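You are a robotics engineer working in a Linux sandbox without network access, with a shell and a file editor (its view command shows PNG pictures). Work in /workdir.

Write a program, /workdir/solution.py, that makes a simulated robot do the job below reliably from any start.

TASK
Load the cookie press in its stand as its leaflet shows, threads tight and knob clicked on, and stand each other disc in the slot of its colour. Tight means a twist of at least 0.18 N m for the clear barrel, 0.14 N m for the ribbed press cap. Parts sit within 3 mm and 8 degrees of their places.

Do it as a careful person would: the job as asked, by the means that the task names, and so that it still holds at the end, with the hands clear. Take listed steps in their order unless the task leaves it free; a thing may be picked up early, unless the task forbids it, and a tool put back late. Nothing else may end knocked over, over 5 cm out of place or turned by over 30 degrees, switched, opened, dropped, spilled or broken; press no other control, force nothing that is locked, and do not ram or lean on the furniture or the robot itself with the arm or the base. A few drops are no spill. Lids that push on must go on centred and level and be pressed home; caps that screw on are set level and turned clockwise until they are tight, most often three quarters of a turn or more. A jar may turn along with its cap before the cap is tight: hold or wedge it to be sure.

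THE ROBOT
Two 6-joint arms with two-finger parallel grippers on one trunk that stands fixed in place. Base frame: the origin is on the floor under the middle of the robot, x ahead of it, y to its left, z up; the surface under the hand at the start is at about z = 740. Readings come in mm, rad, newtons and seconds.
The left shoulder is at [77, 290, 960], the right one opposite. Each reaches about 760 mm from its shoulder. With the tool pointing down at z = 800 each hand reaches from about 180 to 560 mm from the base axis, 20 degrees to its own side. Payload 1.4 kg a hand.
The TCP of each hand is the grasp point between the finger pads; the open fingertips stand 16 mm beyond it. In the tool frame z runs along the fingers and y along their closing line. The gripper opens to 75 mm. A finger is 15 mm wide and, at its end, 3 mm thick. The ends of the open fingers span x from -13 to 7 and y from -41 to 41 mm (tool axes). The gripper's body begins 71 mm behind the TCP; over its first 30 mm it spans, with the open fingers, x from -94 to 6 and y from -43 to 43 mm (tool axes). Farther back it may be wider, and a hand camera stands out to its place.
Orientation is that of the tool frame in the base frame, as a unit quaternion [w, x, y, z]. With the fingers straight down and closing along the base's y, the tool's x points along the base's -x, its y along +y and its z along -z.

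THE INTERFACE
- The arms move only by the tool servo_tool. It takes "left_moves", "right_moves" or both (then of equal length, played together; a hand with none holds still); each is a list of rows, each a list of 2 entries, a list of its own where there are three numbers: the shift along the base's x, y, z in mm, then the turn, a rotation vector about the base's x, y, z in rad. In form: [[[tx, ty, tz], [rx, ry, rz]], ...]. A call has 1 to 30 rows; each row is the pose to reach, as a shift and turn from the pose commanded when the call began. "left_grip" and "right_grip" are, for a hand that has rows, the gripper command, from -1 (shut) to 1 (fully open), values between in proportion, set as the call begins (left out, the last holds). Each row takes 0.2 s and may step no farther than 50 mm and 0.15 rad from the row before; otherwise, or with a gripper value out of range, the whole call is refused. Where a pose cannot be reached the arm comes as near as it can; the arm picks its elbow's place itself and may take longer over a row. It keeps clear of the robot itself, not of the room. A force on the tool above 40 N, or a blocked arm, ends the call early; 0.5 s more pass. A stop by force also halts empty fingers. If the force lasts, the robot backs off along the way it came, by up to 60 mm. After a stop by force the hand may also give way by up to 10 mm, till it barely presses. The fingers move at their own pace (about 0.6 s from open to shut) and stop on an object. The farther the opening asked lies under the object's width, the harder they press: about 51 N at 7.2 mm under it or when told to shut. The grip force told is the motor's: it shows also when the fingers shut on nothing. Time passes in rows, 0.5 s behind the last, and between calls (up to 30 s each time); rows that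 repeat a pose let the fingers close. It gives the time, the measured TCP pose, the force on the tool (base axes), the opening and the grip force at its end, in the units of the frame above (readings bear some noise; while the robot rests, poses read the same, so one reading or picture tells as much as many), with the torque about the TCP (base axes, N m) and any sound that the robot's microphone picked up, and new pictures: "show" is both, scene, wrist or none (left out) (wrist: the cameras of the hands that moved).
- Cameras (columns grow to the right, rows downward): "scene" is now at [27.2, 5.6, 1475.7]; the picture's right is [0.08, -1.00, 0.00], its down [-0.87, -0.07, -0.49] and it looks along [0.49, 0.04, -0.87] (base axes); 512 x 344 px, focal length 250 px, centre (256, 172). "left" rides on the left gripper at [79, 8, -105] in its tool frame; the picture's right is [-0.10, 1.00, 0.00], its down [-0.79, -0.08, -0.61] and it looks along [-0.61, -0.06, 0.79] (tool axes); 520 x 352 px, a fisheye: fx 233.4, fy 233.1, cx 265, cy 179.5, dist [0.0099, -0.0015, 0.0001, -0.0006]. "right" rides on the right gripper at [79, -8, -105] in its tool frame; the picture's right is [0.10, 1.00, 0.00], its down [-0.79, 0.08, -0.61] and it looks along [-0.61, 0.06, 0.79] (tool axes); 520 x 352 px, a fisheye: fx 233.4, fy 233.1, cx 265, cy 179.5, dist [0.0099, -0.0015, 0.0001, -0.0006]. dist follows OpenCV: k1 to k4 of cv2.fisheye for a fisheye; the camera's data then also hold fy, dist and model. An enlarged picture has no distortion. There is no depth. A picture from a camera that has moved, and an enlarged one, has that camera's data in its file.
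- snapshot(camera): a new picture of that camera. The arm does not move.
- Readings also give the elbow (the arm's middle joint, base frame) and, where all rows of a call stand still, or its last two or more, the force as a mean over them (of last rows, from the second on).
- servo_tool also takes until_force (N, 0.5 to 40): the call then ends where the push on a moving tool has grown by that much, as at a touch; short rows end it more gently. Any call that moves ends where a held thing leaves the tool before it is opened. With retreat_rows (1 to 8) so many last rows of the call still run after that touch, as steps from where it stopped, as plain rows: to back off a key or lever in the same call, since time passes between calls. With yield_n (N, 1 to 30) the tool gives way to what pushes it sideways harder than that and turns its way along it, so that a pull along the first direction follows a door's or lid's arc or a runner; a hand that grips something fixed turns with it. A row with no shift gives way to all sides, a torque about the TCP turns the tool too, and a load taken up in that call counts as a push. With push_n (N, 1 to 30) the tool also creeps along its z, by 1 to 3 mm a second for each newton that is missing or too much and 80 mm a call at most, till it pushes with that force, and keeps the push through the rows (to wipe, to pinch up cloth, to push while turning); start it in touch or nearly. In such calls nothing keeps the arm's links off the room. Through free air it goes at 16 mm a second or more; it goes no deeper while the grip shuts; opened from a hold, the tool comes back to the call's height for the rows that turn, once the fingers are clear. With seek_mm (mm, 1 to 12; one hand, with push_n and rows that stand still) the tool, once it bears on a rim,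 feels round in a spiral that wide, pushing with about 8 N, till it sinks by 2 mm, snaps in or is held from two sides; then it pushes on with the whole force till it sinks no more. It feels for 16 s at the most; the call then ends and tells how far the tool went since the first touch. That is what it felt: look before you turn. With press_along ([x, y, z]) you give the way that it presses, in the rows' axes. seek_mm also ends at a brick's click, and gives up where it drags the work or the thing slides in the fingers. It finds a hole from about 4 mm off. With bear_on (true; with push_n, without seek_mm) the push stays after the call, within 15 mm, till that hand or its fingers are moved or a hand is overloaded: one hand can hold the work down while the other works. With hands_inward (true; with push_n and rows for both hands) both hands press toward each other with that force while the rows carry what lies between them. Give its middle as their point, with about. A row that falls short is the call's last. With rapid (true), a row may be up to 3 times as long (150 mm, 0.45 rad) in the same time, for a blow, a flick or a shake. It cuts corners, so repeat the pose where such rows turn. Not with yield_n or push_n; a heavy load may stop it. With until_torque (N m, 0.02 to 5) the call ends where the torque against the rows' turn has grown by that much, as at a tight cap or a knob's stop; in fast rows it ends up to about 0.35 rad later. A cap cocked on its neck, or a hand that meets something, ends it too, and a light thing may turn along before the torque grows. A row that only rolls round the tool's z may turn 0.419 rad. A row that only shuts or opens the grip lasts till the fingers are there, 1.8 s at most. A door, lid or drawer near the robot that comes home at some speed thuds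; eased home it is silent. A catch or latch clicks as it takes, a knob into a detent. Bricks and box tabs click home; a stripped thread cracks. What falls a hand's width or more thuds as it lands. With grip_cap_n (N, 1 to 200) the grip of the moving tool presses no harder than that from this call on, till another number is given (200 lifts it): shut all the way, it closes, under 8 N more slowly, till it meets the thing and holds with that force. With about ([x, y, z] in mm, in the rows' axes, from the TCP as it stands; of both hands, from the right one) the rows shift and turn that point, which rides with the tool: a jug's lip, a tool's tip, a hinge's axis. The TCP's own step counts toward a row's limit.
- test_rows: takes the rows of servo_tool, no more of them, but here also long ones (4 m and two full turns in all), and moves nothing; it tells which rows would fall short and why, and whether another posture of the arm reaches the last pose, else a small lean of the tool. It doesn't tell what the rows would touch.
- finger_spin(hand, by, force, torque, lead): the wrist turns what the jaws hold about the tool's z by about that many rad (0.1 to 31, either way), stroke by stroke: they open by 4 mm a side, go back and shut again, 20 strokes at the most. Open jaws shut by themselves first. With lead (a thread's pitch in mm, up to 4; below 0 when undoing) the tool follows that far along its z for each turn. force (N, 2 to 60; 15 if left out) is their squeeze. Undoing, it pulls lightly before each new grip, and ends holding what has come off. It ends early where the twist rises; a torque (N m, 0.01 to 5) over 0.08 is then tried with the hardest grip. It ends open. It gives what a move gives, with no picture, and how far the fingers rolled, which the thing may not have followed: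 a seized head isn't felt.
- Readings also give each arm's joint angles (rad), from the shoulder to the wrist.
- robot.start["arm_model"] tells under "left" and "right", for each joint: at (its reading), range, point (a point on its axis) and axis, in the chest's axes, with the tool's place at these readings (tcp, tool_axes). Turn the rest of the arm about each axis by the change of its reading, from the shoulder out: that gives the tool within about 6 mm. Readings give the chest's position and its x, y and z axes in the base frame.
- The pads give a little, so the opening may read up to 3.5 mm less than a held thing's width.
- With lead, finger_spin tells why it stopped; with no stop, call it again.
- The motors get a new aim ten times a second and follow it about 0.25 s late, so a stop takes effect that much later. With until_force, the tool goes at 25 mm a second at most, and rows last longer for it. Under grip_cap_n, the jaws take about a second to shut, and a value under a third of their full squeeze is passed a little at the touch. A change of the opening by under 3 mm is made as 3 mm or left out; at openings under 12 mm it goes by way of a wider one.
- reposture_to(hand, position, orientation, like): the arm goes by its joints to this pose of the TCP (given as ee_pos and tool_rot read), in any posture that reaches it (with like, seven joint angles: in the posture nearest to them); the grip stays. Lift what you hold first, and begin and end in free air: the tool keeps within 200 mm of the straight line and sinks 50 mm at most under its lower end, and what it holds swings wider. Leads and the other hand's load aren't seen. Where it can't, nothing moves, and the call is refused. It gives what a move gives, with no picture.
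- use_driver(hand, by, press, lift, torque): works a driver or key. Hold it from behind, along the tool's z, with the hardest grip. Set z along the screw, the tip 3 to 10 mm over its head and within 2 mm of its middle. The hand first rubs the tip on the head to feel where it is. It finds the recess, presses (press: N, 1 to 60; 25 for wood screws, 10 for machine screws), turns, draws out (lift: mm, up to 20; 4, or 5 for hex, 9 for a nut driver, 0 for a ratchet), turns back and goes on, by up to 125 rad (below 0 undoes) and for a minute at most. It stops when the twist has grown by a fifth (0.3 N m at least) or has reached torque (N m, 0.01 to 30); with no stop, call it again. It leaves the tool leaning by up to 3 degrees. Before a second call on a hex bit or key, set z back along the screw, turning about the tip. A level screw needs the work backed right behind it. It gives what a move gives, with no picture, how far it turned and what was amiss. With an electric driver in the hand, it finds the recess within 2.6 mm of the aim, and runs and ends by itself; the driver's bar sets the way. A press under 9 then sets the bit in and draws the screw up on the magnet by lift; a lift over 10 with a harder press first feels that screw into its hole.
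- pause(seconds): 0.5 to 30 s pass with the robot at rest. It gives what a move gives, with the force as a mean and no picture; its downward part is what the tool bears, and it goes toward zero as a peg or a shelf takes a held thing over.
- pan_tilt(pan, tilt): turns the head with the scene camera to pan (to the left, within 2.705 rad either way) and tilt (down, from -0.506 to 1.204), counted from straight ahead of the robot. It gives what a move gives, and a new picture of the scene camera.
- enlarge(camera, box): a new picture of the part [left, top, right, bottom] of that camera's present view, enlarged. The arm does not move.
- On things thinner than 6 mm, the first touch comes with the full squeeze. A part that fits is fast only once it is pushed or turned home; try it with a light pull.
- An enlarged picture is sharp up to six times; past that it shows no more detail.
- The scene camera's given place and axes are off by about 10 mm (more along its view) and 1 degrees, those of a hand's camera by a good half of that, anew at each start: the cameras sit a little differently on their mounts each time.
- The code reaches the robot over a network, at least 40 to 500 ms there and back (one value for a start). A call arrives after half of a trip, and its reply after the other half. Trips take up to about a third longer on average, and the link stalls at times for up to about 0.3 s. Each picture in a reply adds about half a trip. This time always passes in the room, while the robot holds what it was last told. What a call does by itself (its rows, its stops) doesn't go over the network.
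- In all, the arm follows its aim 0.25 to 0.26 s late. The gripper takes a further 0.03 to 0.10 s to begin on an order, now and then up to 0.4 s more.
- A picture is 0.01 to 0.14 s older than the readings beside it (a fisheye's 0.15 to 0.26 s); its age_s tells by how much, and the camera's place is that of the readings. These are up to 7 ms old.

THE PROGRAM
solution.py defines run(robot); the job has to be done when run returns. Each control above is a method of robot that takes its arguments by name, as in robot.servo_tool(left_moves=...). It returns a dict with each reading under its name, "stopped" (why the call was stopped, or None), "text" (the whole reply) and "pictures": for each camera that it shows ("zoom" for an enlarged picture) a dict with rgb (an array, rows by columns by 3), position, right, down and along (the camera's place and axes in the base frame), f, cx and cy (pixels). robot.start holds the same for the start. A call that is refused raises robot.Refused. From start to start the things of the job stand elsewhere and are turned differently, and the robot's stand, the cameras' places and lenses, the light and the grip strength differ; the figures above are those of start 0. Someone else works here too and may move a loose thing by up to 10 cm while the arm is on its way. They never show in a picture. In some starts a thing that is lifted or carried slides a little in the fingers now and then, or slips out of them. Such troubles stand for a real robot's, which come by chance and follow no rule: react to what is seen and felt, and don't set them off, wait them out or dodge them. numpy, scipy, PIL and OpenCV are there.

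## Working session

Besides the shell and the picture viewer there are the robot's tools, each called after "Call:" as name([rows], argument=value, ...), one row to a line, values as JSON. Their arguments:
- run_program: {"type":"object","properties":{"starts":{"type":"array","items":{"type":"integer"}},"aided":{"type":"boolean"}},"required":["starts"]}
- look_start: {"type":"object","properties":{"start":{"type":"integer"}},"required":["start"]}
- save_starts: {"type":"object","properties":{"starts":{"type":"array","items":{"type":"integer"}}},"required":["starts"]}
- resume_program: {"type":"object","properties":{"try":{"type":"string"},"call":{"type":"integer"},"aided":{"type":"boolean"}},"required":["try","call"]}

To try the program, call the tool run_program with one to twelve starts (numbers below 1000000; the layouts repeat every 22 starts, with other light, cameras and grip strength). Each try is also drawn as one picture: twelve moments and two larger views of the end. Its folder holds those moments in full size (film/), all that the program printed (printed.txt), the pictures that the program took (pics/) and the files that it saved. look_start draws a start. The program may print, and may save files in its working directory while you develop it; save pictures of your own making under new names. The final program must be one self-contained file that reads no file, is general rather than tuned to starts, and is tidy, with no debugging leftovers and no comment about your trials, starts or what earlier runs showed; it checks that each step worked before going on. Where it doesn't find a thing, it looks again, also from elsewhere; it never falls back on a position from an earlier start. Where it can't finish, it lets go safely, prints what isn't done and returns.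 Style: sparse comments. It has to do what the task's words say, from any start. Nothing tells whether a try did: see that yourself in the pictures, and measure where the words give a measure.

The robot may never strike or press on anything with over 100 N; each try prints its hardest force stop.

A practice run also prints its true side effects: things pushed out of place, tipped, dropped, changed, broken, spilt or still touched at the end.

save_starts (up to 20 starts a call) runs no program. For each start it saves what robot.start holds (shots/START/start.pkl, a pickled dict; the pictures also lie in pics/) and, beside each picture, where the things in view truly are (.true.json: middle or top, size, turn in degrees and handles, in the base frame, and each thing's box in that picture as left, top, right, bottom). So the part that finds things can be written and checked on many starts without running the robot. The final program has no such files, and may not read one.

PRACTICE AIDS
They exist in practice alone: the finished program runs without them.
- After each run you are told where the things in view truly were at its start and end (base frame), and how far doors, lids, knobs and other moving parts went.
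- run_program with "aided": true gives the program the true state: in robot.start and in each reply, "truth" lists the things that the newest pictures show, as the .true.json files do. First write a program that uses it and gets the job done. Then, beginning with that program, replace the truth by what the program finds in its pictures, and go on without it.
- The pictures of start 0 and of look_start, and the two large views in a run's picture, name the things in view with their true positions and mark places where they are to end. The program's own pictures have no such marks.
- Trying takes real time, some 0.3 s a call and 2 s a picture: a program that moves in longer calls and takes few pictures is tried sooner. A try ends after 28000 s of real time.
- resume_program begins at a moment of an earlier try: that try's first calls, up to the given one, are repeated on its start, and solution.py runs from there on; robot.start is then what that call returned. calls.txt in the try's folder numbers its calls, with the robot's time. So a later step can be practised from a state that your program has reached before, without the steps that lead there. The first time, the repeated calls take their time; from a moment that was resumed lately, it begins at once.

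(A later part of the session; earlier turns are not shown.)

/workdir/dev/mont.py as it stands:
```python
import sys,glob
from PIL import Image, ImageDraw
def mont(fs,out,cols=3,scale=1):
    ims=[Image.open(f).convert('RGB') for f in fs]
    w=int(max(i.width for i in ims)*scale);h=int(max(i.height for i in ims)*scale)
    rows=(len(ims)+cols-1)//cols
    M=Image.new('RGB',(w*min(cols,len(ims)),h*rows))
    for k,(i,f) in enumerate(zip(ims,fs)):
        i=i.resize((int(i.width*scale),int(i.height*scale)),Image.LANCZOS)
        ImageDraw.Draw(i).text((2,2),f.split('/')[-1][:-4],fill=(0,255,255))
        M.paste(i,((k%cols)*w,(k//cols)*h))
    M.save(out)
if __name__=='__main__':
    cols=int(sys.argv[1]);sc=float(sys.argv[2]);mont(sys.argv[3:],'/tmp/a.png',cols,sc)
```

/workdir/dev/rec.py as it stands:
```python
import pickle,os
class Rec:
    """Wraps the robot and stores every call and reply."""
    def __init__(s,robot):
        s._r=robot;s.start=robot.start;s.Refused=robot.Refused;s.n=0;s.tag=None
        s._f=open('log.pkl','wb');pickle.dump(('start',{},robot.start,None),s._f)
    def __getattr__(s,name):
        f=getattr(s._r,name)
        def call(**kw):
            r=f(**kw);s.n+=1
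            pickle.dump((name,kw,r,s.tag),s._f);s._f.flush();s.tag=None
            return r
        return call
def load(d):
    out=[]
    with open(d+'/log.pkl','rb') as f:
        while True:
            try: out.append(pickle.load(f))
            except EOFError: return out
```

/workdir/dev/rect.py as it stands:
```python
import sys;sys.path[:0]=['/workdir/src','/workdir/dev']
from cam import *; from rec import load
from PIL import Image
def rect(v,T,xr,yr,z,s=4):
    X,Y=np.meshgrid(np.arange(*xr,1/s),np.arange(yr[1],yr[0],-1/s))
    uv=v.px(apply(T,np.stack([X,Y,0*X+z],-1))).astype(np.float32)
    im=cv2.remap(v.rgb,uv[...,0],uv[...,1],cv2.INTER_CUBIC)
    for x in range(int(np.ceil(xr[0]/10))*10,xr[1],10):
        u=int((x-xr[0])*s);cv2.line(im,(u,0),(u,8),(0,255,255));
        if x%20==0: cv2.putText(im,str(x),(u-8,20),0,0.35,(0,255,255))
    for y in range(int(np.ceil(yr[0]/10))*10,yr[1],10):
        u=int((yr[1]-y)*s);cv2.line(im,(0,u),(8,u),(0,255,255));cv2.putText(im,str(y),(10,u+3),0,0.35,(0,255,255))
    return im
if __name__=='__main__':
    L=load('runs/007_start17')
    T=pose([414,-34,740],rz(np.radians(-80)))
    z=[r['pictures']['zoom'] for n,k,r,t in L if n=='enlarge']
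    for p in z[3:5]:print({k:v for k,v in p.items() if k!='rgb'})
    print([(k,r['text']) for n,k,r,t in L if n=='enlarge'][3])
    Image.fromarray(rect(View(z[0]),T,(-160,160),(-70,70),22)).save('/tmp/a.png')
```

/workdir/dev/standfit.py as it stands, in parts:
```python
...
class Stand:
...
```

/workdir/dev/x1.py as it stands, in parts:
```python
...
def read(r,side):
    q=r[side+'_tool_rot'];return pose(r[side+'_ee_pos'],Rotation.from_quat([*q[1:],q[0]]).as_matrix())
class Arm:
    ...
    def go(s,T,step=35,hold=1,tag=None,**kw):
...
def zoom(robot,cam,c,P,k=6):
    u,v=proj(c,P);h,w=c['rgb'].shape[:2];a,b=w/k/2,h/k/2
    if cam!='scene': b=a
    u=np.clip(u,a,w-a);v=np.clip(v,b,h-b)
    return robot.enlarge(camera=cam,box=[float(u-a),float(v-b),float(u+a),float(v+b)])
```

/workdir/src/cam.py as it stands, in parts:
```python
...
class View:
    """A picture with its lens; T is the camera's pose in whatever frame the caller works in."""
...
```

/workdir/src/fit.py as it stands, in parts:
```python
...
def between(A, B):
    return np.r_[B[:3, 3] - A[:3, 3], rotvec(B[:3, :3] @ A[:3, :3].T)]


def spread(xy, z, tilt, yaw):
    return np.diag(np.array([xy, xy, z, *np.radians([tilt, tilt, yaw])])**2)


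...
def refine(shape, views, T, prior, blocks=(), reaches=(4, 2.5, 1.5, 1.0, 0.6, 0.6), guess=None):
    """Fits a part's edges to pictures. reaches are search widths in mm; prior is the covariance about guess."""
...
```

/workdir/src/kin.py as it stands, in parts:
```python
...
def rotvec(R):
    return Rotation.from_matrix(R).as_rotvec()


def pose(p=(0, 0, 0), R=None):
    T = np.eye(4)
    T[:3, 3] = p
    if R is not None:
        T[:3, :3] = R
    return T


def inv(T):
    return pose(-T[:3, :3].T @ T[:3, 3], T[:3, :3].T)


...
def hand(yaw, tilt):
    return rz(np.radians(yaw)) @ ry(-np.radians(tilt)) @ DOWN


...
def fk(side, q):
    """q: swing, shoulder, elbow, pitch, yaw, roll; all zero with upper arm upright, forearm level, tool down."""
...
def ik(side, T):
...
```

```bash
cd /workdir/dev; cat > err.py <<'E'
from bundle import *
from standfit import *
Stand.p.update(top=22,hx=-85.05,outer=68.5,inner=56.7,s0=5.05,ds=35.04,sl=22.7,sw=2.6,dy=-36.03,dr=10.15)
S=Stand()
D=[d for d in pickle.load(open('/tmp/stand.pkl','rb')) if d['n']!='enlarge' and d['sup']>.7]
def grav(side,q):
    T,pts,ax=fk(side,q)
    ms=[(1.0,(pts[1]+pts[2])/2,2),(0.9,(pts[2]+pts[3])/2,3),(0.4,pts[3],4),(0.35,pts[4],5),(0.75,pts[4]+T[:3,2]*70,6)]
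    return np.array([sum(m*9.81e-3*np.cross(c-pts[j],-UP)@ax[j] for m,c,k in ms if j<k) for j in range(6)])
for run in sorted({d['run'] for d in D}):
  for side in('left','right'):
    O=[d for d in D if d['run']==run and d['cam']==side]
    for d in O:
        f=refine(S,[d['v']],d['T'],spread(20,20,6,6),d['B'],(1.5,1,.6,.6))
        d['C']=d['W']@inv(f.T)@d['v'].T; d['q']=ik(side,d['M'])[0]; d['X']=inv(d['M'])@d['v'].T;d['g']=grav(side,d['q'])
        d['true']=d['C']@inv(d['X'])
    X=O[0]['X']
    for name,nf in(('offs',0),('flex',1)):
        def res(x):
            out=[]
            for d in O:
                T=fk(side,d['q']+x[:6]+nf*x[16:22]*d['g'])[0]@pose(x[6:9],rot(x[9:12]))
                e=between(T,pose(x[12:15],rz(x[15]))@pose(d['W'][:3,3])@pose([0,0,0],rz(0))@pose(-d['W'][:3,3])@d['true'])
                out+=[*e[:3],*e[3:]*150]
            return np.r_[out,x[:6]/.05*.3,x[6:9]/4*.3,x[9:12]/.01*.3,x[12:15]/1*.3,x[15]/.005*.3,x[16:]/.01*.3]
        r=least_squares(res,np.zeros(22));e=r.fun[:6*len(O)].reshape(-1,6)
        print(run,side,name,'q',np.degrees(r.x[:6]),'cam',r.x[6:9],np.degrees(r.x[9:12]),'flex',r.x[16:]*1000,'\n   rms mm',np.sqrt((e[:,:3]**2).mean(0)),'deg',np.degrees(np.sqrt((e[:,3:]**2).mean(0))/150))
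    print(e.T[:3])
E
python3 err.py
```

```text
runs/007_start15 left offs q [ 0.3  -0.12  0.86 -0.05  1.19  1.12] cam [-4.11  1.24  1.73] [-0.01 -0.18 -0.06] flex [ 0.  0.  0.  0.  0.  0.] 
   rms mm [ 0.63  0.78  0.66] deg [ 0.17  0.24  0.28]
runs/007_start15 left flex q [ 0.36 -0.72  1.5   0.24  1.15  1.13] cam [-4.18  1.24  3.48] [-0.04 -0.2  -0.06] flex [-0.    0.64 -2.56 10.2  13.94  0.  ] 
   rms mm [ 0.63  0.76  0.62] deg [ 0.18  0.22  0.27]
[[ 0.41  0.58 -0.32 -0.77 -0.42  1.26  0.47 -0.8  -0.79  0.08  0.51 -0.14]
 [ 0.43  0.64 -0.2  -0.37 -0.73  1.32  0.47  0.24 -1.02 -1.16  0.93 -0.57]
 [ 0.31  0.52 -0.83  0.02  0.07  0.69 -0.24 -0.7  -0.63  1.37 -0.24 -0.38]]
runs/007_start15 right offs q [-1.97 -0.    1.38  2.98 -3.61  1.47] cam [ 6.14  6.94 -3.35] [-0.26  0.29 -0.17] flex [ 0.  0.  0.  0.  0.  0.] 
   rms mm [ 0.49  0.85  1.06] deg [ 0.18  0.35  0.11]
runs/007_start15 right flex q [-1.57 -0.85 -8.52  4.64 -3.64  1.37] cam [ 6.36  6.47 -1.27] [-0.27  0.16 -0.16] flex [ 0.    3.36 24.91 16.47 -5.4   0.  ] 
   rms mm [ 0.1   0.43  0.76] deg [ 0.23  0.11  0.11]
[[-0.03  0.14  0.14  0.06]
 [-0.01 -0.57  0.62  0.12]
 [-1.11  0.06  0.08  1.04]]
runs/007_start17 left offs q [ 0.6   0.36 -0.1   1.45  1.39 -2.13] cam [  9.08  -0.97 -10.66] [-0.36 -0.81  0.1 ] flex [ 0.  0.  0.  0.  0.  0.] 
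   rms mm [ 0.84  0.71  0.97] deg [ 0.18  0.25  0.24]
runs/007_start17 left flex q [ 0.57  0.18 -1.27  1.73  1.36 -2.09] cam [ 8.89 -0.88 -8.79] [-0.39 -0.83  0.1 ] flex [-0.    0.22  3.34  9.48 11.54  0.  ] 
   rms mm [ 0.83  0.66  0.95] deg [ 0.2   0.23  0.23]
[[-1.44  0.57  0.25 -0.68 -0.8   1.64  0.74  0.2  -0.77  0.25  0.21]
 [ 0.98  0.13 -0.33 -0.44  0.64  0.79  0.51  0.14 -0.51 -1.26 -0.63]
 [-2.15  1.63  0.38 -0.03  0.23  0.82 -0.52 -0.55 -0.62  0.83 -0.14]]
runs/007_start17 right offs q [-0.39 -0.22  1.05 -0.2  -1.3   0.55] cam [-2.08 -1.69 -4.16] [-0.3  -0.25  0.  ] flex [ 0.  0.  0.  0.  0.  0.] 
   rms mm [ 0.74  0.83  0.67] deg [ 0.19  0.21  0.24]
runs/007_start17 right flex q [-0.29 -0.25  0.26  0.04 -1.31  0.45] cam [-2.28 -1.82 -3.42] [-0.3  -0.29  0.01] flex [  0.     0.22   1.7    8.52 -11.91   0.  ] 
   rms mm [ 0.77  0.81  0.65] deg [ 0.16  0.19  0.24]
[[ 0.26  0.7   0.26  0.09 -0.02 -0.7  -1.07 -1.39  0.64 -0.16  1.39]
 [-0.46 -0.84 -0.49 -0.83 -0.81  1.43  0.66  0.02  0.07  1.49  0.03]
 [ 0.22  0.28  0.27 -1.01 -1.12 -0.15 -0.39 -0.3   0.3   0.82  1.08]]
```

```bash
cd /workdir; cat > solution.py <<'E'
import sys;sys.path[:0]=['/workdir/src','/workdir/dev']
from x1 import *
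import time
def steps(robot,L,R):
    L.go(pose([380,250,900],hand(-10,15)));R.go(pose([400,-230,900],hand(10,15)))
    Q={A.side:ik(A.side,A.C)[0] for A in(L,R)}
    def both(dq,n=1,hold=0):
        kw={}
        for A in(L,R):
            rows=[]
            for k in list(range(1,n+1))+[n]*hold:
                T=fk(A.side,Q[A.side]+dq[A.side]*k/n)[0]
                rows.append([list(T[:3,3]-A.C[:3,3]),list(rotvec(T[:3,:3]@A.C[:3,:3].T))])
            kw[A.side+'_moves']=rows;A.C=T;Q[A.side]=Q[A.side]+dq[A.side]
        robot.tag=('both',{k:v.copy() for k,v in Q.items()});robot.servo_tool(**kw)
    e=np.eye(6)/1000
    for jl,jr in((1,2),(3,0)):
        for i,d in enumerate([40]+[4]*4+[-8]*8+[-4]*4+[15]*4):
            both({'left':e[jl]*d,'right':e[jr]*d})
            if i in(0,3,11): robot.pause(seconds=1)
    for d,n in((-100,1),(100,1),(-100,5),(100,5),(-100,12),(100,12)):
        both({'left':e[1]*d*.5,'right':e[2]*d*.5},n);robot.pause(seconds=.5)
def views(robot,L,R):
    L.go(pose([170,520,1000],hand(65,0)));R.go(pose([170,-520,1000],hand(-65,0)))
    r=robot.pan_tilt(pan=0,tilt=1.0)
    T={t['name']:np.array(t['centre']) for t in r['truth']}
    for A,names,sg in((L,['nozzle ring','clear barrel','tree disc','shell disc'],1),(R,['black palm knob','ribbed press cap','press piston','chilled dough log'],-1)):
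        A.go(pose([330,200*sg,940],hand(0,0)))
        for n in names:
            p=T[n];az=np.degrees(np.arctan2(p[1]-300*sg,p[0]-60));near=np.hypot(p[1]-300*sg,p[0]-60)<260
            for yaw,tilt,back,up in(((0,0,0,45),(60*sg,35,-15,45)) if not near else((0,0,-20,45),(60*sg,0,-40,30))):
                Rr=hand(az+yaw,tilt);q=p+[0,0,up+(20 if 'pist' in n or 'dough' in n else 0)]+back*hand(az+yaw,0)[:,0]*-1
                A.go(pose([*A.C[:2,3],880],A.C[:3,:3]),hold=0);A.go(pose([*q[:2],880],Rr),hold=0)
                r=A.go(pose(q,Rr),show='wrist',tag=n)
                if r: zoom(robot,A.side,r['pictures'][A.side],p,2.6)
        A.go(pose([*A.C[:2,3],900],A.C[:3,:3]),hold=0)
        A.go(pose([330,200*sg,940],hand(0,0)));A.go(pose([170,520*sg,1000],hand(65*sg,0)))
        for g in(1,.4,-.2,-1):
            A.go(A.C,grip=g,hold=2,show='wrist',tag='fingers');robot.enlarge(camera=A.side,box=[165,110,365,310])
def run(robot):
    robot=Rec(robot)
    L,R=Arm(robot,'left'),Arm(robot,'right')
    s=[t for t in robot.start['truth'] if 'stand' in t['name']][0]
    (views if abs(s['centre'][1]+34)<2 else steps)(robot,L,R)
E
```

```text
(no output)
```

Call:
run_program(starts=[16,5,7], aided=true)

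```text
start 16: the program ran to its end; ended at 112 s after 76 calls; force stops 0; side effects: none; picture: runs/008_start16/film.png
truly, at the start (base frame, mm): slate press stand middle [418.0, -34.0, 755.0], turned -83.0 degrees; nozzle ring middle [572.0, 207.0, 750.0], turned 158.0 degrees; tree disc middle [325.0, 281.0, 759.0], turned -97.0 degrees; chilled dough log middle [300.0, -304.0, 765.0], turned -165.0 degrees; press piston middle [583.0, -154.0, 779.0], turned -134.0 degrees; star disc middle [581.0, -35.0, 769.0], turned 32.0 degrees; heart disc middle [543.0, 25.0, 769.0], turned 32.0 degrees; fish disc middle [601.0, -66.0, 769.0], turned 32.0 degrees; shell disc middle [562.0, -5.0, 769.0], turned 32.0 degrees; clear barrel middle [470.0, 287.0, 764.0], turned 121.0 degrees; ribbed press cap middle [572.0, -293.0, 748.0], turned 49.0 degrees; black palm knob middle [453.0, -354.0, 754.0], turned 3.0 degrees; dough coaster middle [375.0, -335.0, 742.0], turned 90.0 degrees; disc rest middle [325.0, 281.0, 749.0], turned 83.0 degrees; white disc holder middle [572.0, -20.0, 749.0], turned -58.0 degrees; purple lead middle [365.0, 420.0, 742.0]
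truly, at the end (base frame, mm): slate press stand middle [418.0, -34.0, 755.0], turned -83.0 degrees; nozzle ring middle [572.0, 207.0, 750.0], turned 158.0 degrees; tree disc middle [325.0, 281.0, 759.0], turned -97.0 degrees; chilled dough log middle [300.0, -304.0, 765.0], turned -165.0 degrees; press piston middle [583.0, -154.0, 779.0], turned -134.0 degrees; star disc middle [581.0, -35.0, 769.0], turned 32.0 degrees; heart disc middle [543.0, 25.0, 769.0], turned 32.0 degrees; fish disc middle [601.0, -66.0, 769.0], turned 32.0 degrees; shell disc middle [562.0, -5.0, 769.0], turned 32.0 degrees; clear barrel middle [470.0, 287.0, 764.0], turned 121.0 degrees; ribbed press cap middle [572.0, -293.0, 748.0], turned 49.0 degrees; black palm knob middle [453.0, -354.0, 754.0], turned 3.0 degrees; blue lead middle [365.0, 536.0, 742.0]; purple lead middle [365.0, 420.0, 742.0]; disc rest middle [325.0, 281.0, 749.0], turned 83.0 degrees; dough coaster middle [375.0, -335.0, 742.0], turned 90.0 degrees
skip [572. 207. 880.] [-1.79681619e-01  1.28442554e+00 -1.33062532e+00  4.61997743e-02
 -0.00000000e+00 -1.22845145e-17] -51.24855624771385
skip [572. 207. 795.] [-1.79681619e-01  1.43334546e+00 -1.33062532e+00 -1.02720140e-01
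 -0.00000000e+00 -1.22845145e-17] -33.320970431143905
skip [562.  -5. 880.] [-5.45966889e-01  1.31437924e+00 -1.33062532e+00  1.62460788e-02
 -0.00000000e+00 -1.28577230e-17] -115.8169082959048
skip [562.  -5. 814.] [-5.45966889e-01  1.41776397e+00 -1.33062532e+00 -8.71386472e-02
 -0.00000000e+00 -1.28577230e-17] -102.38131743669476
skip [548.8451217  -12.20757775 880.        ] [-0.66245032  1.28199769 -1.33062532 -0.22183442  0.55470932  1.08624837] -20.17796353106246
skip [548.8451217  -12.20757775 814.        ] [-0.66245032  1.40362038 -1.33062532 -0.34345711  0.55470932  1.08624837] -5.233193301267306
skip [ 572. -293.  880.] [ 1.36710232e-02  1.28022007e+00 -1.33062532e+00  5.04052502e-02
 -0.00000000e+00  1.39984778e-17] -43.262838068661495
skip [ 572. -293.  793.] [ 1.36710232e-02  1.43489764e+00 -1.33062532e+00 -1.04272323e-01
 -0.00000000e+00  1.39984778e-17] -24.796250650900447
skip [ 583. -154.  880.] [ 2.72228395e-01  1.29526911e+00 -1.33062532e+00  3.53562074e-02
 -0.00000000e+00 -2.10010428e-17] -72.98063296916553
skip [ 583. -154.  844.] [ 2.72228395e-01  1.35498497e+00 -1.33062532e+00 -2.43596535e-02
 -0.00000000e+00 -2.10010428e-17] -64.22132834617435

start 5: the program ran to its end; ended at 62 s after 62 calls; force stops 0; side effects: none; picture: runs/008_start5/film.png
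truly, at the start (base frame, mm): slate press stand middle [381.0, -48.0, 755.0], turned -91.0 degrees; nozzle ring middle [280.0, 126.0, 750.0], turned -89.0 degrees; tree disc middle [270.0, 215.0, 759.0], turned -114.0 degrees; chilled dough log middle [432.0, -299.0, 765.0], turned 83.0 degrees; press piston middle [253.0, -225.0, 779.0], turned -10.0 degrees; star disc middle [528.0, -96.0, 769.0], turned 12.0 degrees; heart disc middle [514.0, -26.0, 769.0], turned 12.0 degrees; fish disc middle [536.0, -132.0, 769.0], turned 12.0 degrees; shell disc middle [521.0, -61.0, 769.0], turned 12.0 degrees; clear barrel middle [553.0, 131.0, 764.0], turned -106.0 degrees; ribbed press cap middle [235.0, -43.0, 748.0], turned 53.0 degrees; black palm knob middle [252.0, -412.0, 754.0], turned 73.0 degrees; white disc holder middle [525.0, -79.0, 749.0], turned -78.0 degrees; disc rest middle [270.0, 215.0, 749.0], turned 66.0 degrees; dough coaster middle [325.0, -385.0, 742.0], turned 90.0 degrees; cookie press leaflet middle [714.0, -58.0, 873.0], turned -93.0 degrees
truly, at the end (base frame, mm): slate press stand middle [381.0, -48.0, 755.0], turned -91.0 degrees; nozzle ring middle [280.0, 126.0, 750.0], turned -89.0 degrees; tree disc middle [270.0, 215.0, 759.0], turned -114.0 degrees; chilled dough log middle [432.0, -299.0, 765.0], turned 83.0 degrees; press piston middle [253.0, -225.0, 779.0], turned -10.0 degrees; star disc middle [528.0, -96.0, 769.0], turned 12.0 degrees; heart disc middle [514.0, -26.0, 769.0], turned 12.0 degrees; fish disc middle [536.0, -132.0, 769.0], turned 12.0 degrees; shell disc middle [521.0, -61.0, 769.0], turned 12.0 degrees; clear barrel middle [553.0, 131.0, 764.0], turned -106.0 degrees; ribbed press cap middle [235.0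, -43.0, 748.0], turned 53.0 degrees; black palm knob middle [252.0, -412.0, 754.0], turned 73.0 degrees; purple round plug middle [413.0, 344.0, 746.0], turned -90.0 degrees; disc rest middle [270.0, 215.0, 749.0], turned 66.0 degrees; purple lead middle [315.0, 370.0, 742.0]; purple flat plug middle [412.0, 396.0, 745.0], turned -90.0 degrees

start 7: the program ran to its end; ended at 74 s after 62 calls; force stops 0; side effects: none; picture: runs/008_start7/film.png
truly, at the start (base frame, mm): slate press stand middle [399.0, 39.0, 755.0], turned -87.0 degrees; nozzle ring middle [273.0, 59.0, 750.0], turned -146.0 degrees; tree disc middle [369.0, 247.0, 759.0], turned -127.0 degrees; chilled dough log middle [396.0, -309.0, 765.0], turned 180.0 degrees; press piston middle [238.0, -211.0, 779.0], turned 96.0 degrees; star disc middle [516.0, -30.0, 769.0], turned -7.0 degrees; heart disc middle [525.0, 42.0, 769.0], turned -7.0 degrees; fish disc middle [512.0, -66.0, 769.0], turned -7.0 degrees; shell disc middle [521.0, 6.0, 769.0], turned -7.0 degrees; clear barrel middle [572.0, 159.0, 764.0], turned 86.0 degrees; ribbed press cap middle [432.0, -159.0, 748.0], turned -163.0 degrees; black palm knob middle [350.0, -186.0, 754.0], turned 140.0 degrees; disc rest middle [369.0, 247.0, 749.0], turned 53.0 degrees; white disc holder middle [519.0, -12.0, 749.0], turned -97.0 degrees; dough coaster middle [325.0, -285.0, 742.0], turned 90.0 degrees; purple round plug middle [413.0, 444.0, 746.0], turned -90.0 degrees
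truly, at the end (base frame, mm): slate press stand middle [399.0, 39.0, 755.0], turned -87.0 degrees; nozzle ring middle [273.0, 59.0, 750.0], turned -146.0 degrees; tree disc middle [369.0, 247.0, 759.0], turned -127.0 degrees; chilled dough log middle [396.0, -309.0, 765.0], turned 180.0 degrees; press piston middle [238.0, -211.0, 779.0], turned 96.0 degrees; star disc middle [516.0, -30.0, 769.0], turned -7.0 degrees; heart disc middle [525.0, 42.0, 769.0], turned -7.0 degrees; fish disc middle [512.0, -66.0, 769.0], turned -7.0 degrees; shell disc middle [521.0, 6.0, 769.0], turned -7.0 degrees; clear barrel middle [572.0, 159.0, 764.0], turned 86.0 degrees; ribbed press cap middle [432.0, -159.0, 748.0], turned -163.0 degrees; black palm knob middle [350.0, -186.0, 754.0], turned 140.0 degrees; disc rest middle [369.0, 247.0, 749.0], turned 53.0 degrees; dough coaster middle [325.0, -285.0, 742.0], turned 90.0 degrees; purple round plug middle [413.0, 444.0, 746.0], turned -90.0 degrees; purple lead middle [315.0, 470.0, 742.0]
```

```bash
cd /workdir; ls -la --time-style=full-iso runs/008_*/{log.pkl,solution.py} | awk '{print $7,$9}'; cat > dev/fric2.py <<'E'
import sys;sys.path[:0]=['/workdir/src','/workdir/dev']
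from x1 import *
from rec import load
np.set_printoptions(precision=2,suppress=True,linewidth=200,sign=' ')
L=load(sys.argv[1]);t=0;prev={};Q=None
for name,kw,r,tag in L[1:]:
    o=f'{r["time_s"]-t:.1f} {name[:2]} '
    if tag and tag[0]=='both': pq=Q or tag[1];Q=tag[1]
    elif Q: pq=Q
    for side in('left','right'):
        qm=ik(side,read(r,side))[0]
        if Q: o+=f'| c{np.round((Q[side]-pq[side])*1000).astype(int)[:4].sum():4d} dq{np.round((qm-prev[side])*1000).astype(int)[:4]} e{np.round((Q[side]-qm)*1000).astype(int)[:4]}'
        prev[side]=qm
    if Q:print(o)
    t=r['time_s']
E
python3 dev/fric2.py runs/008_start5 | tr -s ' '; cd runs/008_start16/pics;  python3 /workdir/dev/mont.py 4 .75 $(ls *zoom.png | sed -n '1,6p;11,16p')
```

```text
20:56:57.628905430 runs/008_start16/log.pkl
20:52:41.656599492 runs/008_start16/solution.py
20:54:33.964899371 runs/008_start5/log.pkl
20:52:41.544761752 runs/008_start5/solution.py
20:54:48.840899998 runs/008_start7/log.pkl
20:52:40.268894575 runs/008_start7/solution.py
0.8 se | c 0 dq[ 0 39 15 -15] e[ 4 9 2 -3]| c 0 dq[ -1 -2 43 -10] e[ -7 -14 12 -7]
1.5 pa | c 0 dq[ 0 0 0 0] e[ 4 8 2 -3]| c 0 dq[ 0 1 -1 2] e[ -7 -15 13 -9]
0.8 se | c 4 dq[ 0 0 0 0] e[ 4 12 2 -3]| c 4 dq[ 0 0 8 -2] e[ -8 -15 9 -7]
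0.9 se | c 4 dq[ 0 6 1 -1] e[ 4 10 2 -3]| c 4 dq[-1 -4 9 -2] e[ -7 -11 4 -5]
0.7 se | c 4 dq[ 1 1 0 0] e[ 3 13 1 -3]| c 4 dq[-1 1 -1 2] e[ -6 -13 9 -7]
1.5 pa | c 0 dq[ 0 0 1 0] e[ 3 13 1 -2]| c 0 dq[ 0 0 0 0] e[ -6 -13 9 -7]
0.8 se | c 4 dq[ 0 1 0 -1] e[ 3 16 0 -2]| c 4 dq[ 0 0 7 -1] e[ -6 -13 6 -6]
0.8 se | c -8 dq[ 0 0 -1 1] e[ 3 9 1 -3]| c -8 dq[ 0 -1 1 -2] e[ -7 -11 -3 -5]
0.7 se | c -8 dq[ 0 0 -1 1] e[ 3 1 3 -4]| c -8 dq[-3 2 -3 1] e[ -4 -13 -8 -6]
0.8 se | c -8 dq[ 0 -2 1 -2] e[ 4 -6 1 -3]| c -8 dq[-2 -3 -5 -3] e[ -2 -11 -11 -3]
0.9 se | c -8 dq[ 1 -1 -3 4] e[ 3 -13 4 -6]| c -8 dq[ 2 -1 -9 -1] e[ -4 -9 -10 -2]
0.8 se | c -8 dq[ 1 -2 1 -1] e[ 2 -19 4 -6]| c -8 dq[-2 -1 -6 0] e[ -2 -9 -12 -2]
0.8 se | c -8 dq[-1 -9 0 -1] e[ 2 -18 4 -4]| c -8 dq[-1 -1 -5 -2] e[ 0 -8 -15 0]
0.7 se | c -8 dq[ 1 -6 -3 3] e[ 1 -20 6 -7]| c -8 dq[ 0 1 -11 1] e[ -1 -8 -12 -1]
1.6 pa | c 0 dq[ 0 -2 2 -2] e[ 2 -18 4 -5]| c 0 dq[ 0 0 0 0] e[ -1 -9 -11 -1]
0.7 se | c -8 dq[-1 -6 -4 4] e[ 3 -20 8 -8]| c -8 dq[ 0 2 -10 2] e[ 0 -10 -9 -3]
0.8 se | c -4 dq[-1 0 0 0] e[ 3 -24 8 -8]| c -4 dq[ 1 -2 -2 -2] e[ -1 -9 -11 0]
0.7 se | c -4 dq[ 1 -7 1 -1] e[ 2 -21 7 -7]| c -4 dq[ 1 1 -3 2] e[ -2 -10 -12 -2]
0.8 se | c -4 dq[-3 -9 1 -4] e[ 6 -16 6 -2]| c -4 dq[ 0 -2 -4 -2] e[ -2 -8 -12 0]
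0.7 se | c -4 dq[ 3 -1 -3 4] e[ 2 -19 9 -6]| c -4 dq[-1 0 -4 -2] e[ -1 -8 -11 2]
0.8 se | c 15 dq[-1 1 3 -1] e[ 3 -5 6 -5]| c 15 dq[ 3 -1 1 0] e[-4 -7 3 1]
0.8 se | c 15 dq[ 1 1 1 -2] e[ 2 9 6 -3]| c 15 dq[-4 -1 13 -1] e[ 0 -6 4 2]
0.7 se | c 15 dq[ 0 19 2 -3] e[ 2 5 4 0]| c 15 dq[ 0 2 17 2] e[-1 -8 2 1]
0.8 se | c 15 dq[ 0 8 0 0] e[ 3 12 4 -1]| c 15 dq[ 0 1 7 0] e[-1 -9 10 0]
0.7 se | c 40 dq[-2 7 0 33] e[ 4 5 4 6]| c 40 dq[33 -2 7 -2] e[ 7 -7 3 2]
1.6 pa | c 0 dq[ 0 0 0 0] e[ 4 4 4 7]| c 0 dq[ 1 0 1 0] e[ 6 -7 2 3]
0.7 se | c 4 dq[ 2 -2 2 -2] e[ 2 6 2 12]| c 4 dq[ 5 2 -3 2] e[ 5 -9 5 0]
0.8 se | c 4 dq[ 0 2 -1 13] e[ 2 4 4 3]| c 4 dq[ 4 -1 1 0] e[ 5 -8 4 0]
0.7 se | c 4 dq[-2 -2 2 -2] e[ 4 6 2 9]| c 4 dq[ 3 0 0 0] e[ 5 -8 4 0]
1.6 pa | c 0 dq[ 0 2 -2 2] e[ 4 5 4 6]| c 0 dq[ 0 0 0 0] e[ 5 -8 4 0]
0.7 se | c 4 dq[ 1 -1 1 0] e[ 3 5 3 11]| c 4 dq[ 4 0 -1 0] e[ 6 -8 4 0]
0.8 se | c -8 dq[ 1 -1 0 0] e[ 2 6 2 2]| c -8 dq[-3 -1 3 -3] e[ 0 -7 1 3]
0.8 se | c -8 dq[ 0 0 0 -2] e[ 2 6 2 -4]| c -8 dq[-6 2 -1 3] e[-2 -9 3 0]
0.7 se | c -8 dq[ 0 2 -1 1] e[ 1 4 3 -13]| c -8 dq[-8 -2 2 -1] e[-2 -6 1 1]
0.8 se | c -8 dq[ 0 0 0 -12] e[ 1 4 3 -8]| c -8 dq[-5 1 0 -1] e[-5 -7 0 2]
0.7 se | c -8 dq[-1 0 -1 -5] e[ 2 4 5 -12]| c -8 dq[-8 -1 0 1] e[-5 -6 0 2]
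0.8 se | c -8 dq[ 0 -3 4 -13] e[ 2 7 1 -6]| c -8 dq[-9 1 -1 -1] e[-4 -8 1 2]
0.8 se | c -8 dq[ 1 2 -2 -4] e[ 1 5 3 -11]| c -8 dq[-7 -1 1 0] e[-4 -7 0 2]
1.5 pa | c 0 dq[ 0 0 1 0] e[ 1 5 2 -10]| c 0 dq[ 0 0 0 0] e[-4 -7 0 2]
0.8 se | c -8 dq[-1 0 1 -9] e[ 2 6 1 -9]| c -8 dq[-8 0 1 0] e[-5 -7 -1 3]
0.7 se | c -4 dq[ 1 0 0 -1] e[ 1 5 1 -13]| c -4 dq[ 0 0 0 0] e[-9 -7 -1 3]
0.8 se | c -4 dq[ 0 0 -1 -2] e[ 1 5 2 -15]| c -4 dq[-3 0 -2 2] e[-10 -7 1 1]
0.7 se | c -4 dq[ 0 2 -1 -5] e[ 2 3 3 -14]| c -4 dq[-5 -1 1 2] e[-9 -6 0 -1]
0.8 se | c -4 dq[ 0 -1 1 -6] e[ 2 4 1 -12]| c -4 dq[-5 0 1 -1] e[-7 -6 0 0]
0.8 se | c 15 dq[ 0 0 0 0] e[ 3 5 1 2]| c 15 dq[ 7 0 0 0] e[ 1 -6 0 0]
0.7 se | c 15 dq[ 1 0 -1 2] e[ 1 4 2 15]| c 15 dq[14 -1 0 0] e[ 2 -6 0 -1]
0.8 se | c 15 dq[ 0 -1 2 23] e[ 1 5 1 7]| c 15 dq[17 0 -1 0] e[ 0 -6 1 -1]
0.7 se | c 15 dq[-1 1 0 12] e[ 2 4 1 10]| c 15 dq[16 2 -1 2] e[-1 -8 2 -2]
0.8 se | c -50 dq[ 1 -29 -2 6] e[ 1 -17 2 4]| c -50 dq[ -1 -1 -43 -3] e[-1 -7 -5 1]
1.0 pa | c 0 dq[ 0 0 0 0] e[ 1 -17 2 4]| c 0 dq[ 0 0 -1 1] e[-1 -7 -5 0]
0.8 se | c 50 dq[ 0 24 5 -5] e[ 1 8 -2 9]| c 50 dq[ 0 -3 45 -4] e[ 0 -4 1 4]
1.0 pa | c 0 dq[ 0 4 0 2] e[ 1 4 -2 7]| c 0 dq[ 1 1 1 1] e[-1 -5 0 3]
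1.6 se | c -50 dq[ -1 -25 -5 6] e[ 2 -21 3 1]| c -50 dq[ -2 1 -40 1] e[ 1 -6 -10 2]
1.0 pa | c 0 dq[ 0 0 0 0] e[ 1 -21 4 1]| c 0 dq[ 0 0 -1 0] e[ 1 -6 -9 2]
1.8 se | c 50 dq[-2 20 3 -3] e[ 3 9 0 4]| c 50 dq[ 2 -1 36 -1] e[-1 -5 4 3]
1.0 pa | c 0 dq[ 1 -2 2 -3] e[ 2 11 -2 6]| c 0 dq[ 0 0 0 0] e[-1 -5 4 3]
3.0 se | c -50 dq[ 1 -19 -5 6] e[ 2 -20 3 0]| c -50 dq[ -3 1 -33 0] e[ 1 -5 -13 3]
1.0 pa | c 0 dq[ 0 0 0 0] e[ 2 -20 3 0]| c 0 dq[ 1 1 -1 0] e[ 1 -6 -12 3]
3.0 se | c 50 dq[ 1 18 4 -2] e[ 0 12 -1 2]| c 50 dq[-1 0 31 0] e[ 1 -6 7 3]
1.0 pa | c 0 dq[ 0 0 0 0] e[ 0 12 -1 2]| c 0 dq[ 0 0 1 0] e[ 2 -5 6 3]
```

View /tmp/a.png

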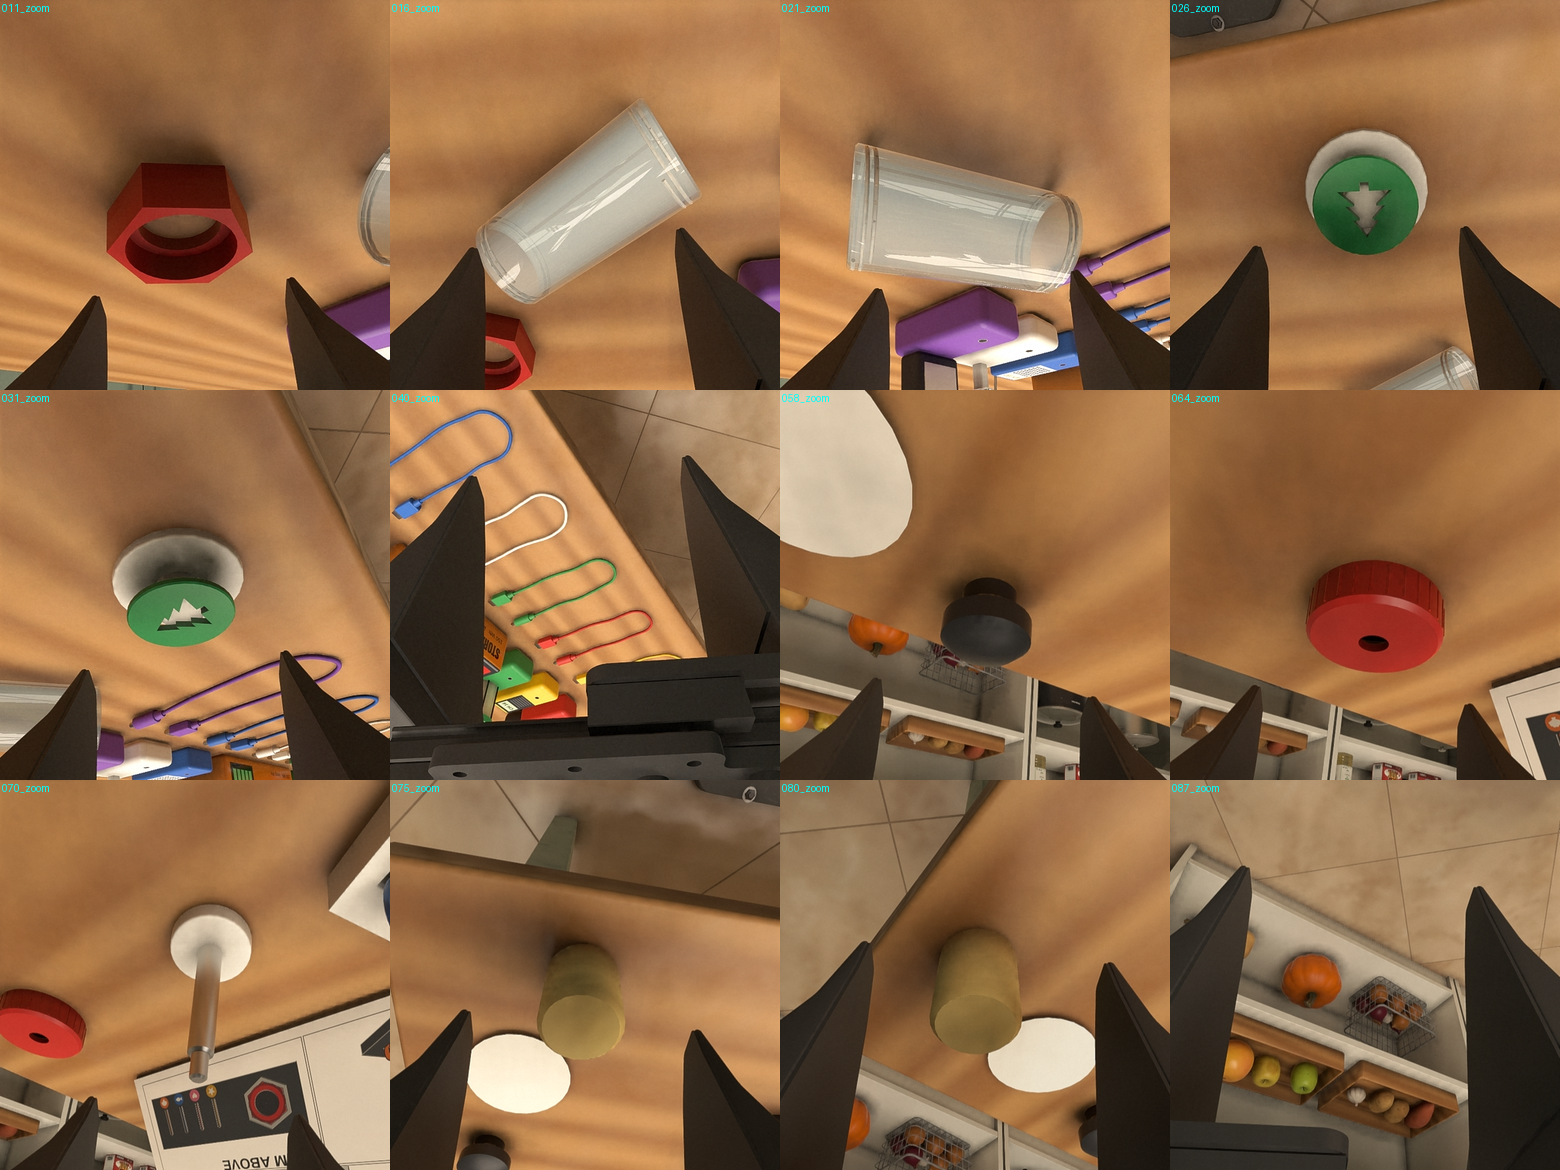

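```bash
cd /workdir/runs/008_start16/pics; python3 -c "
from PIL import Image
L=[('011',(130,190,350,400)),('021',(60,160,420,420)),('058',(190,230,350,390)),('064',(160,200,390,400)),('070',(190,150,370,420)),('031',(130,170,350,360))]
M=Image.new('RGB',(1560,1040))
for i,(n,b) in enumerate(L):
    im=Image.open(n+'_zoom.png').crop(b);k=520/max(im.size);im=im.resize((int(im.width*k),int(im.height*k)),Image.LANCZOS)
    if n=='058': im=im.point(lambda v:min(255,v*2))
    M.paste(im,(i%3*520,i//3*520))
M.save('/tmp/a.png')"
```

```text
(no output)
```

View /tmp/a.png

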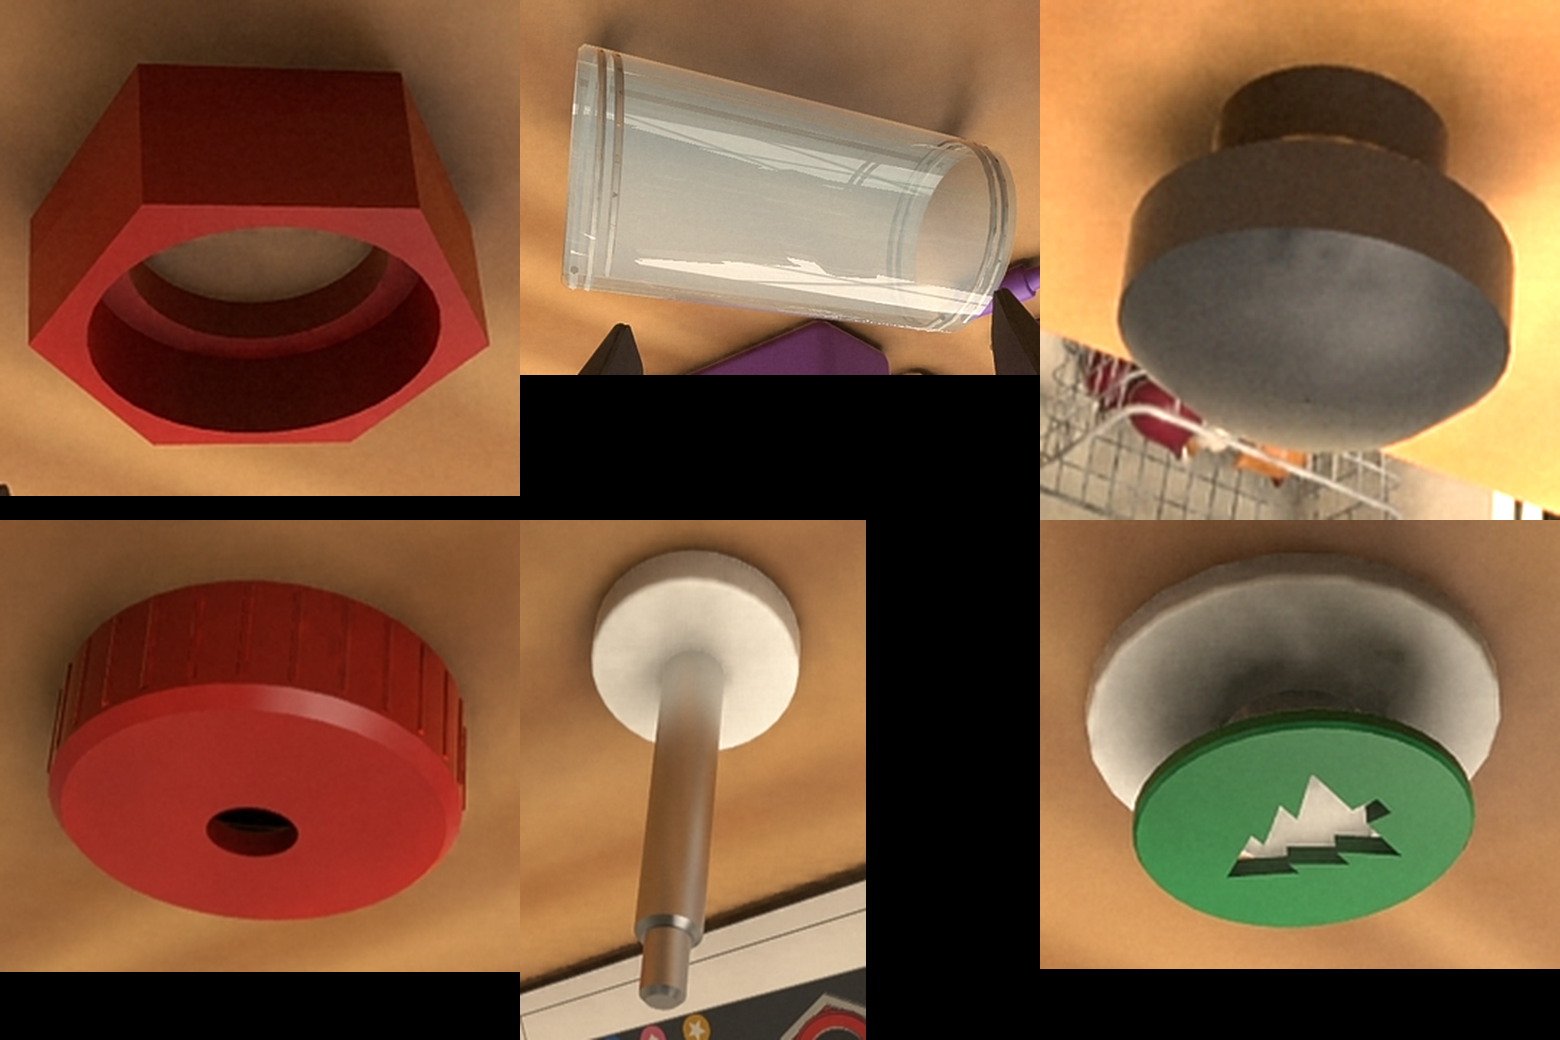

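```bash
cd /workdir; cat > dev/fing.py <<'E'
import sys;sys.path[:0]=['/workdir/src','/workdir/dev']
from fit import *; from rec import load
from x1 import read
from rect import rect
from PIL import Image
import pickle
np.set_printoptions(precision=2,suppress=True,linewidth=200,sign=' ')
tips={'left':[],'right':[]}
for s in range(22):
    st=pickle.load(open(f'shots/{s}/start.pkl','rb'))
    for side in tips:
        v=View(st['pictures'][side]);v.T=inv(read(st,side))@v.T
        if s<3: print(side,v.T[:3,3],v.f,v.c)
        tips[side].append(v)
L=load('runs/008_start16');ims=[]
for i,(n,k,r,tag) in enumerate(L):
    if tag and tag[2]=='fingers':
        side=tag[0];v=View(L[i+1][2]['pictures']['zoom']);v.T=inv(read(r,side))@v.T;w=r[side+'_width'];print(side,w,v.T[:3,3])
        v.rgb=(255*(v.rgb/255)**.55).astype(np.uint8)
        ims.append(v.rgb)
        if side=='left' and w>70:
            for dy in(0,):
                R=[rect(v,pose([0,s*w/2,0],np.array([[1,0,0],[0,0,1],[0,-1,0.]])),(-70,30),(-30,70),0,5.2) for s in(-1,1)]
Image.fromarray(np.vstack([np.hstack([ims[0],ims[2],ims[3]]),np.hstack([R[0][:520,:520],R[1][:520,:520],ims[6]])])).save('/tmp/a.png')
E
python3 dev/fing.py
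```

```text
left [  78.97    7.74 -105.19] 233.4 [ 264.5  179. ]
right [  79.8    -8.57 -104.95] 233.4 [ 264.5  179. ]
left [  79.13    7.61 -105.2 ] 233.4 [ 264.5  179. ]
right [  80.04   -7.61 -105.18] 233.4 [ 264.5  179. ]
left [  79.26    7.02 -105.14] 233.4 [ 264.5  179. ]
right [  80.06   -7.83 -104.94] 233.4 [ 264.5  179. ]
left 74.9 [  79.2     8.26 -105.44]
left 53.0 [  79.28    8.61 -105.35]
left 30.0 [  79.37    8.57 -105.35]
left 0.0 [  79.19    8.46 -105.39]
right 74.9 [  78.92   -6.62 -105.05]
right 53.0 [  79.31   -6.69 -105.18]
right 30.0 [  79.13   -6.6  -105.26]
right 0.0 [  79.13   -6.57 -105.22]
```

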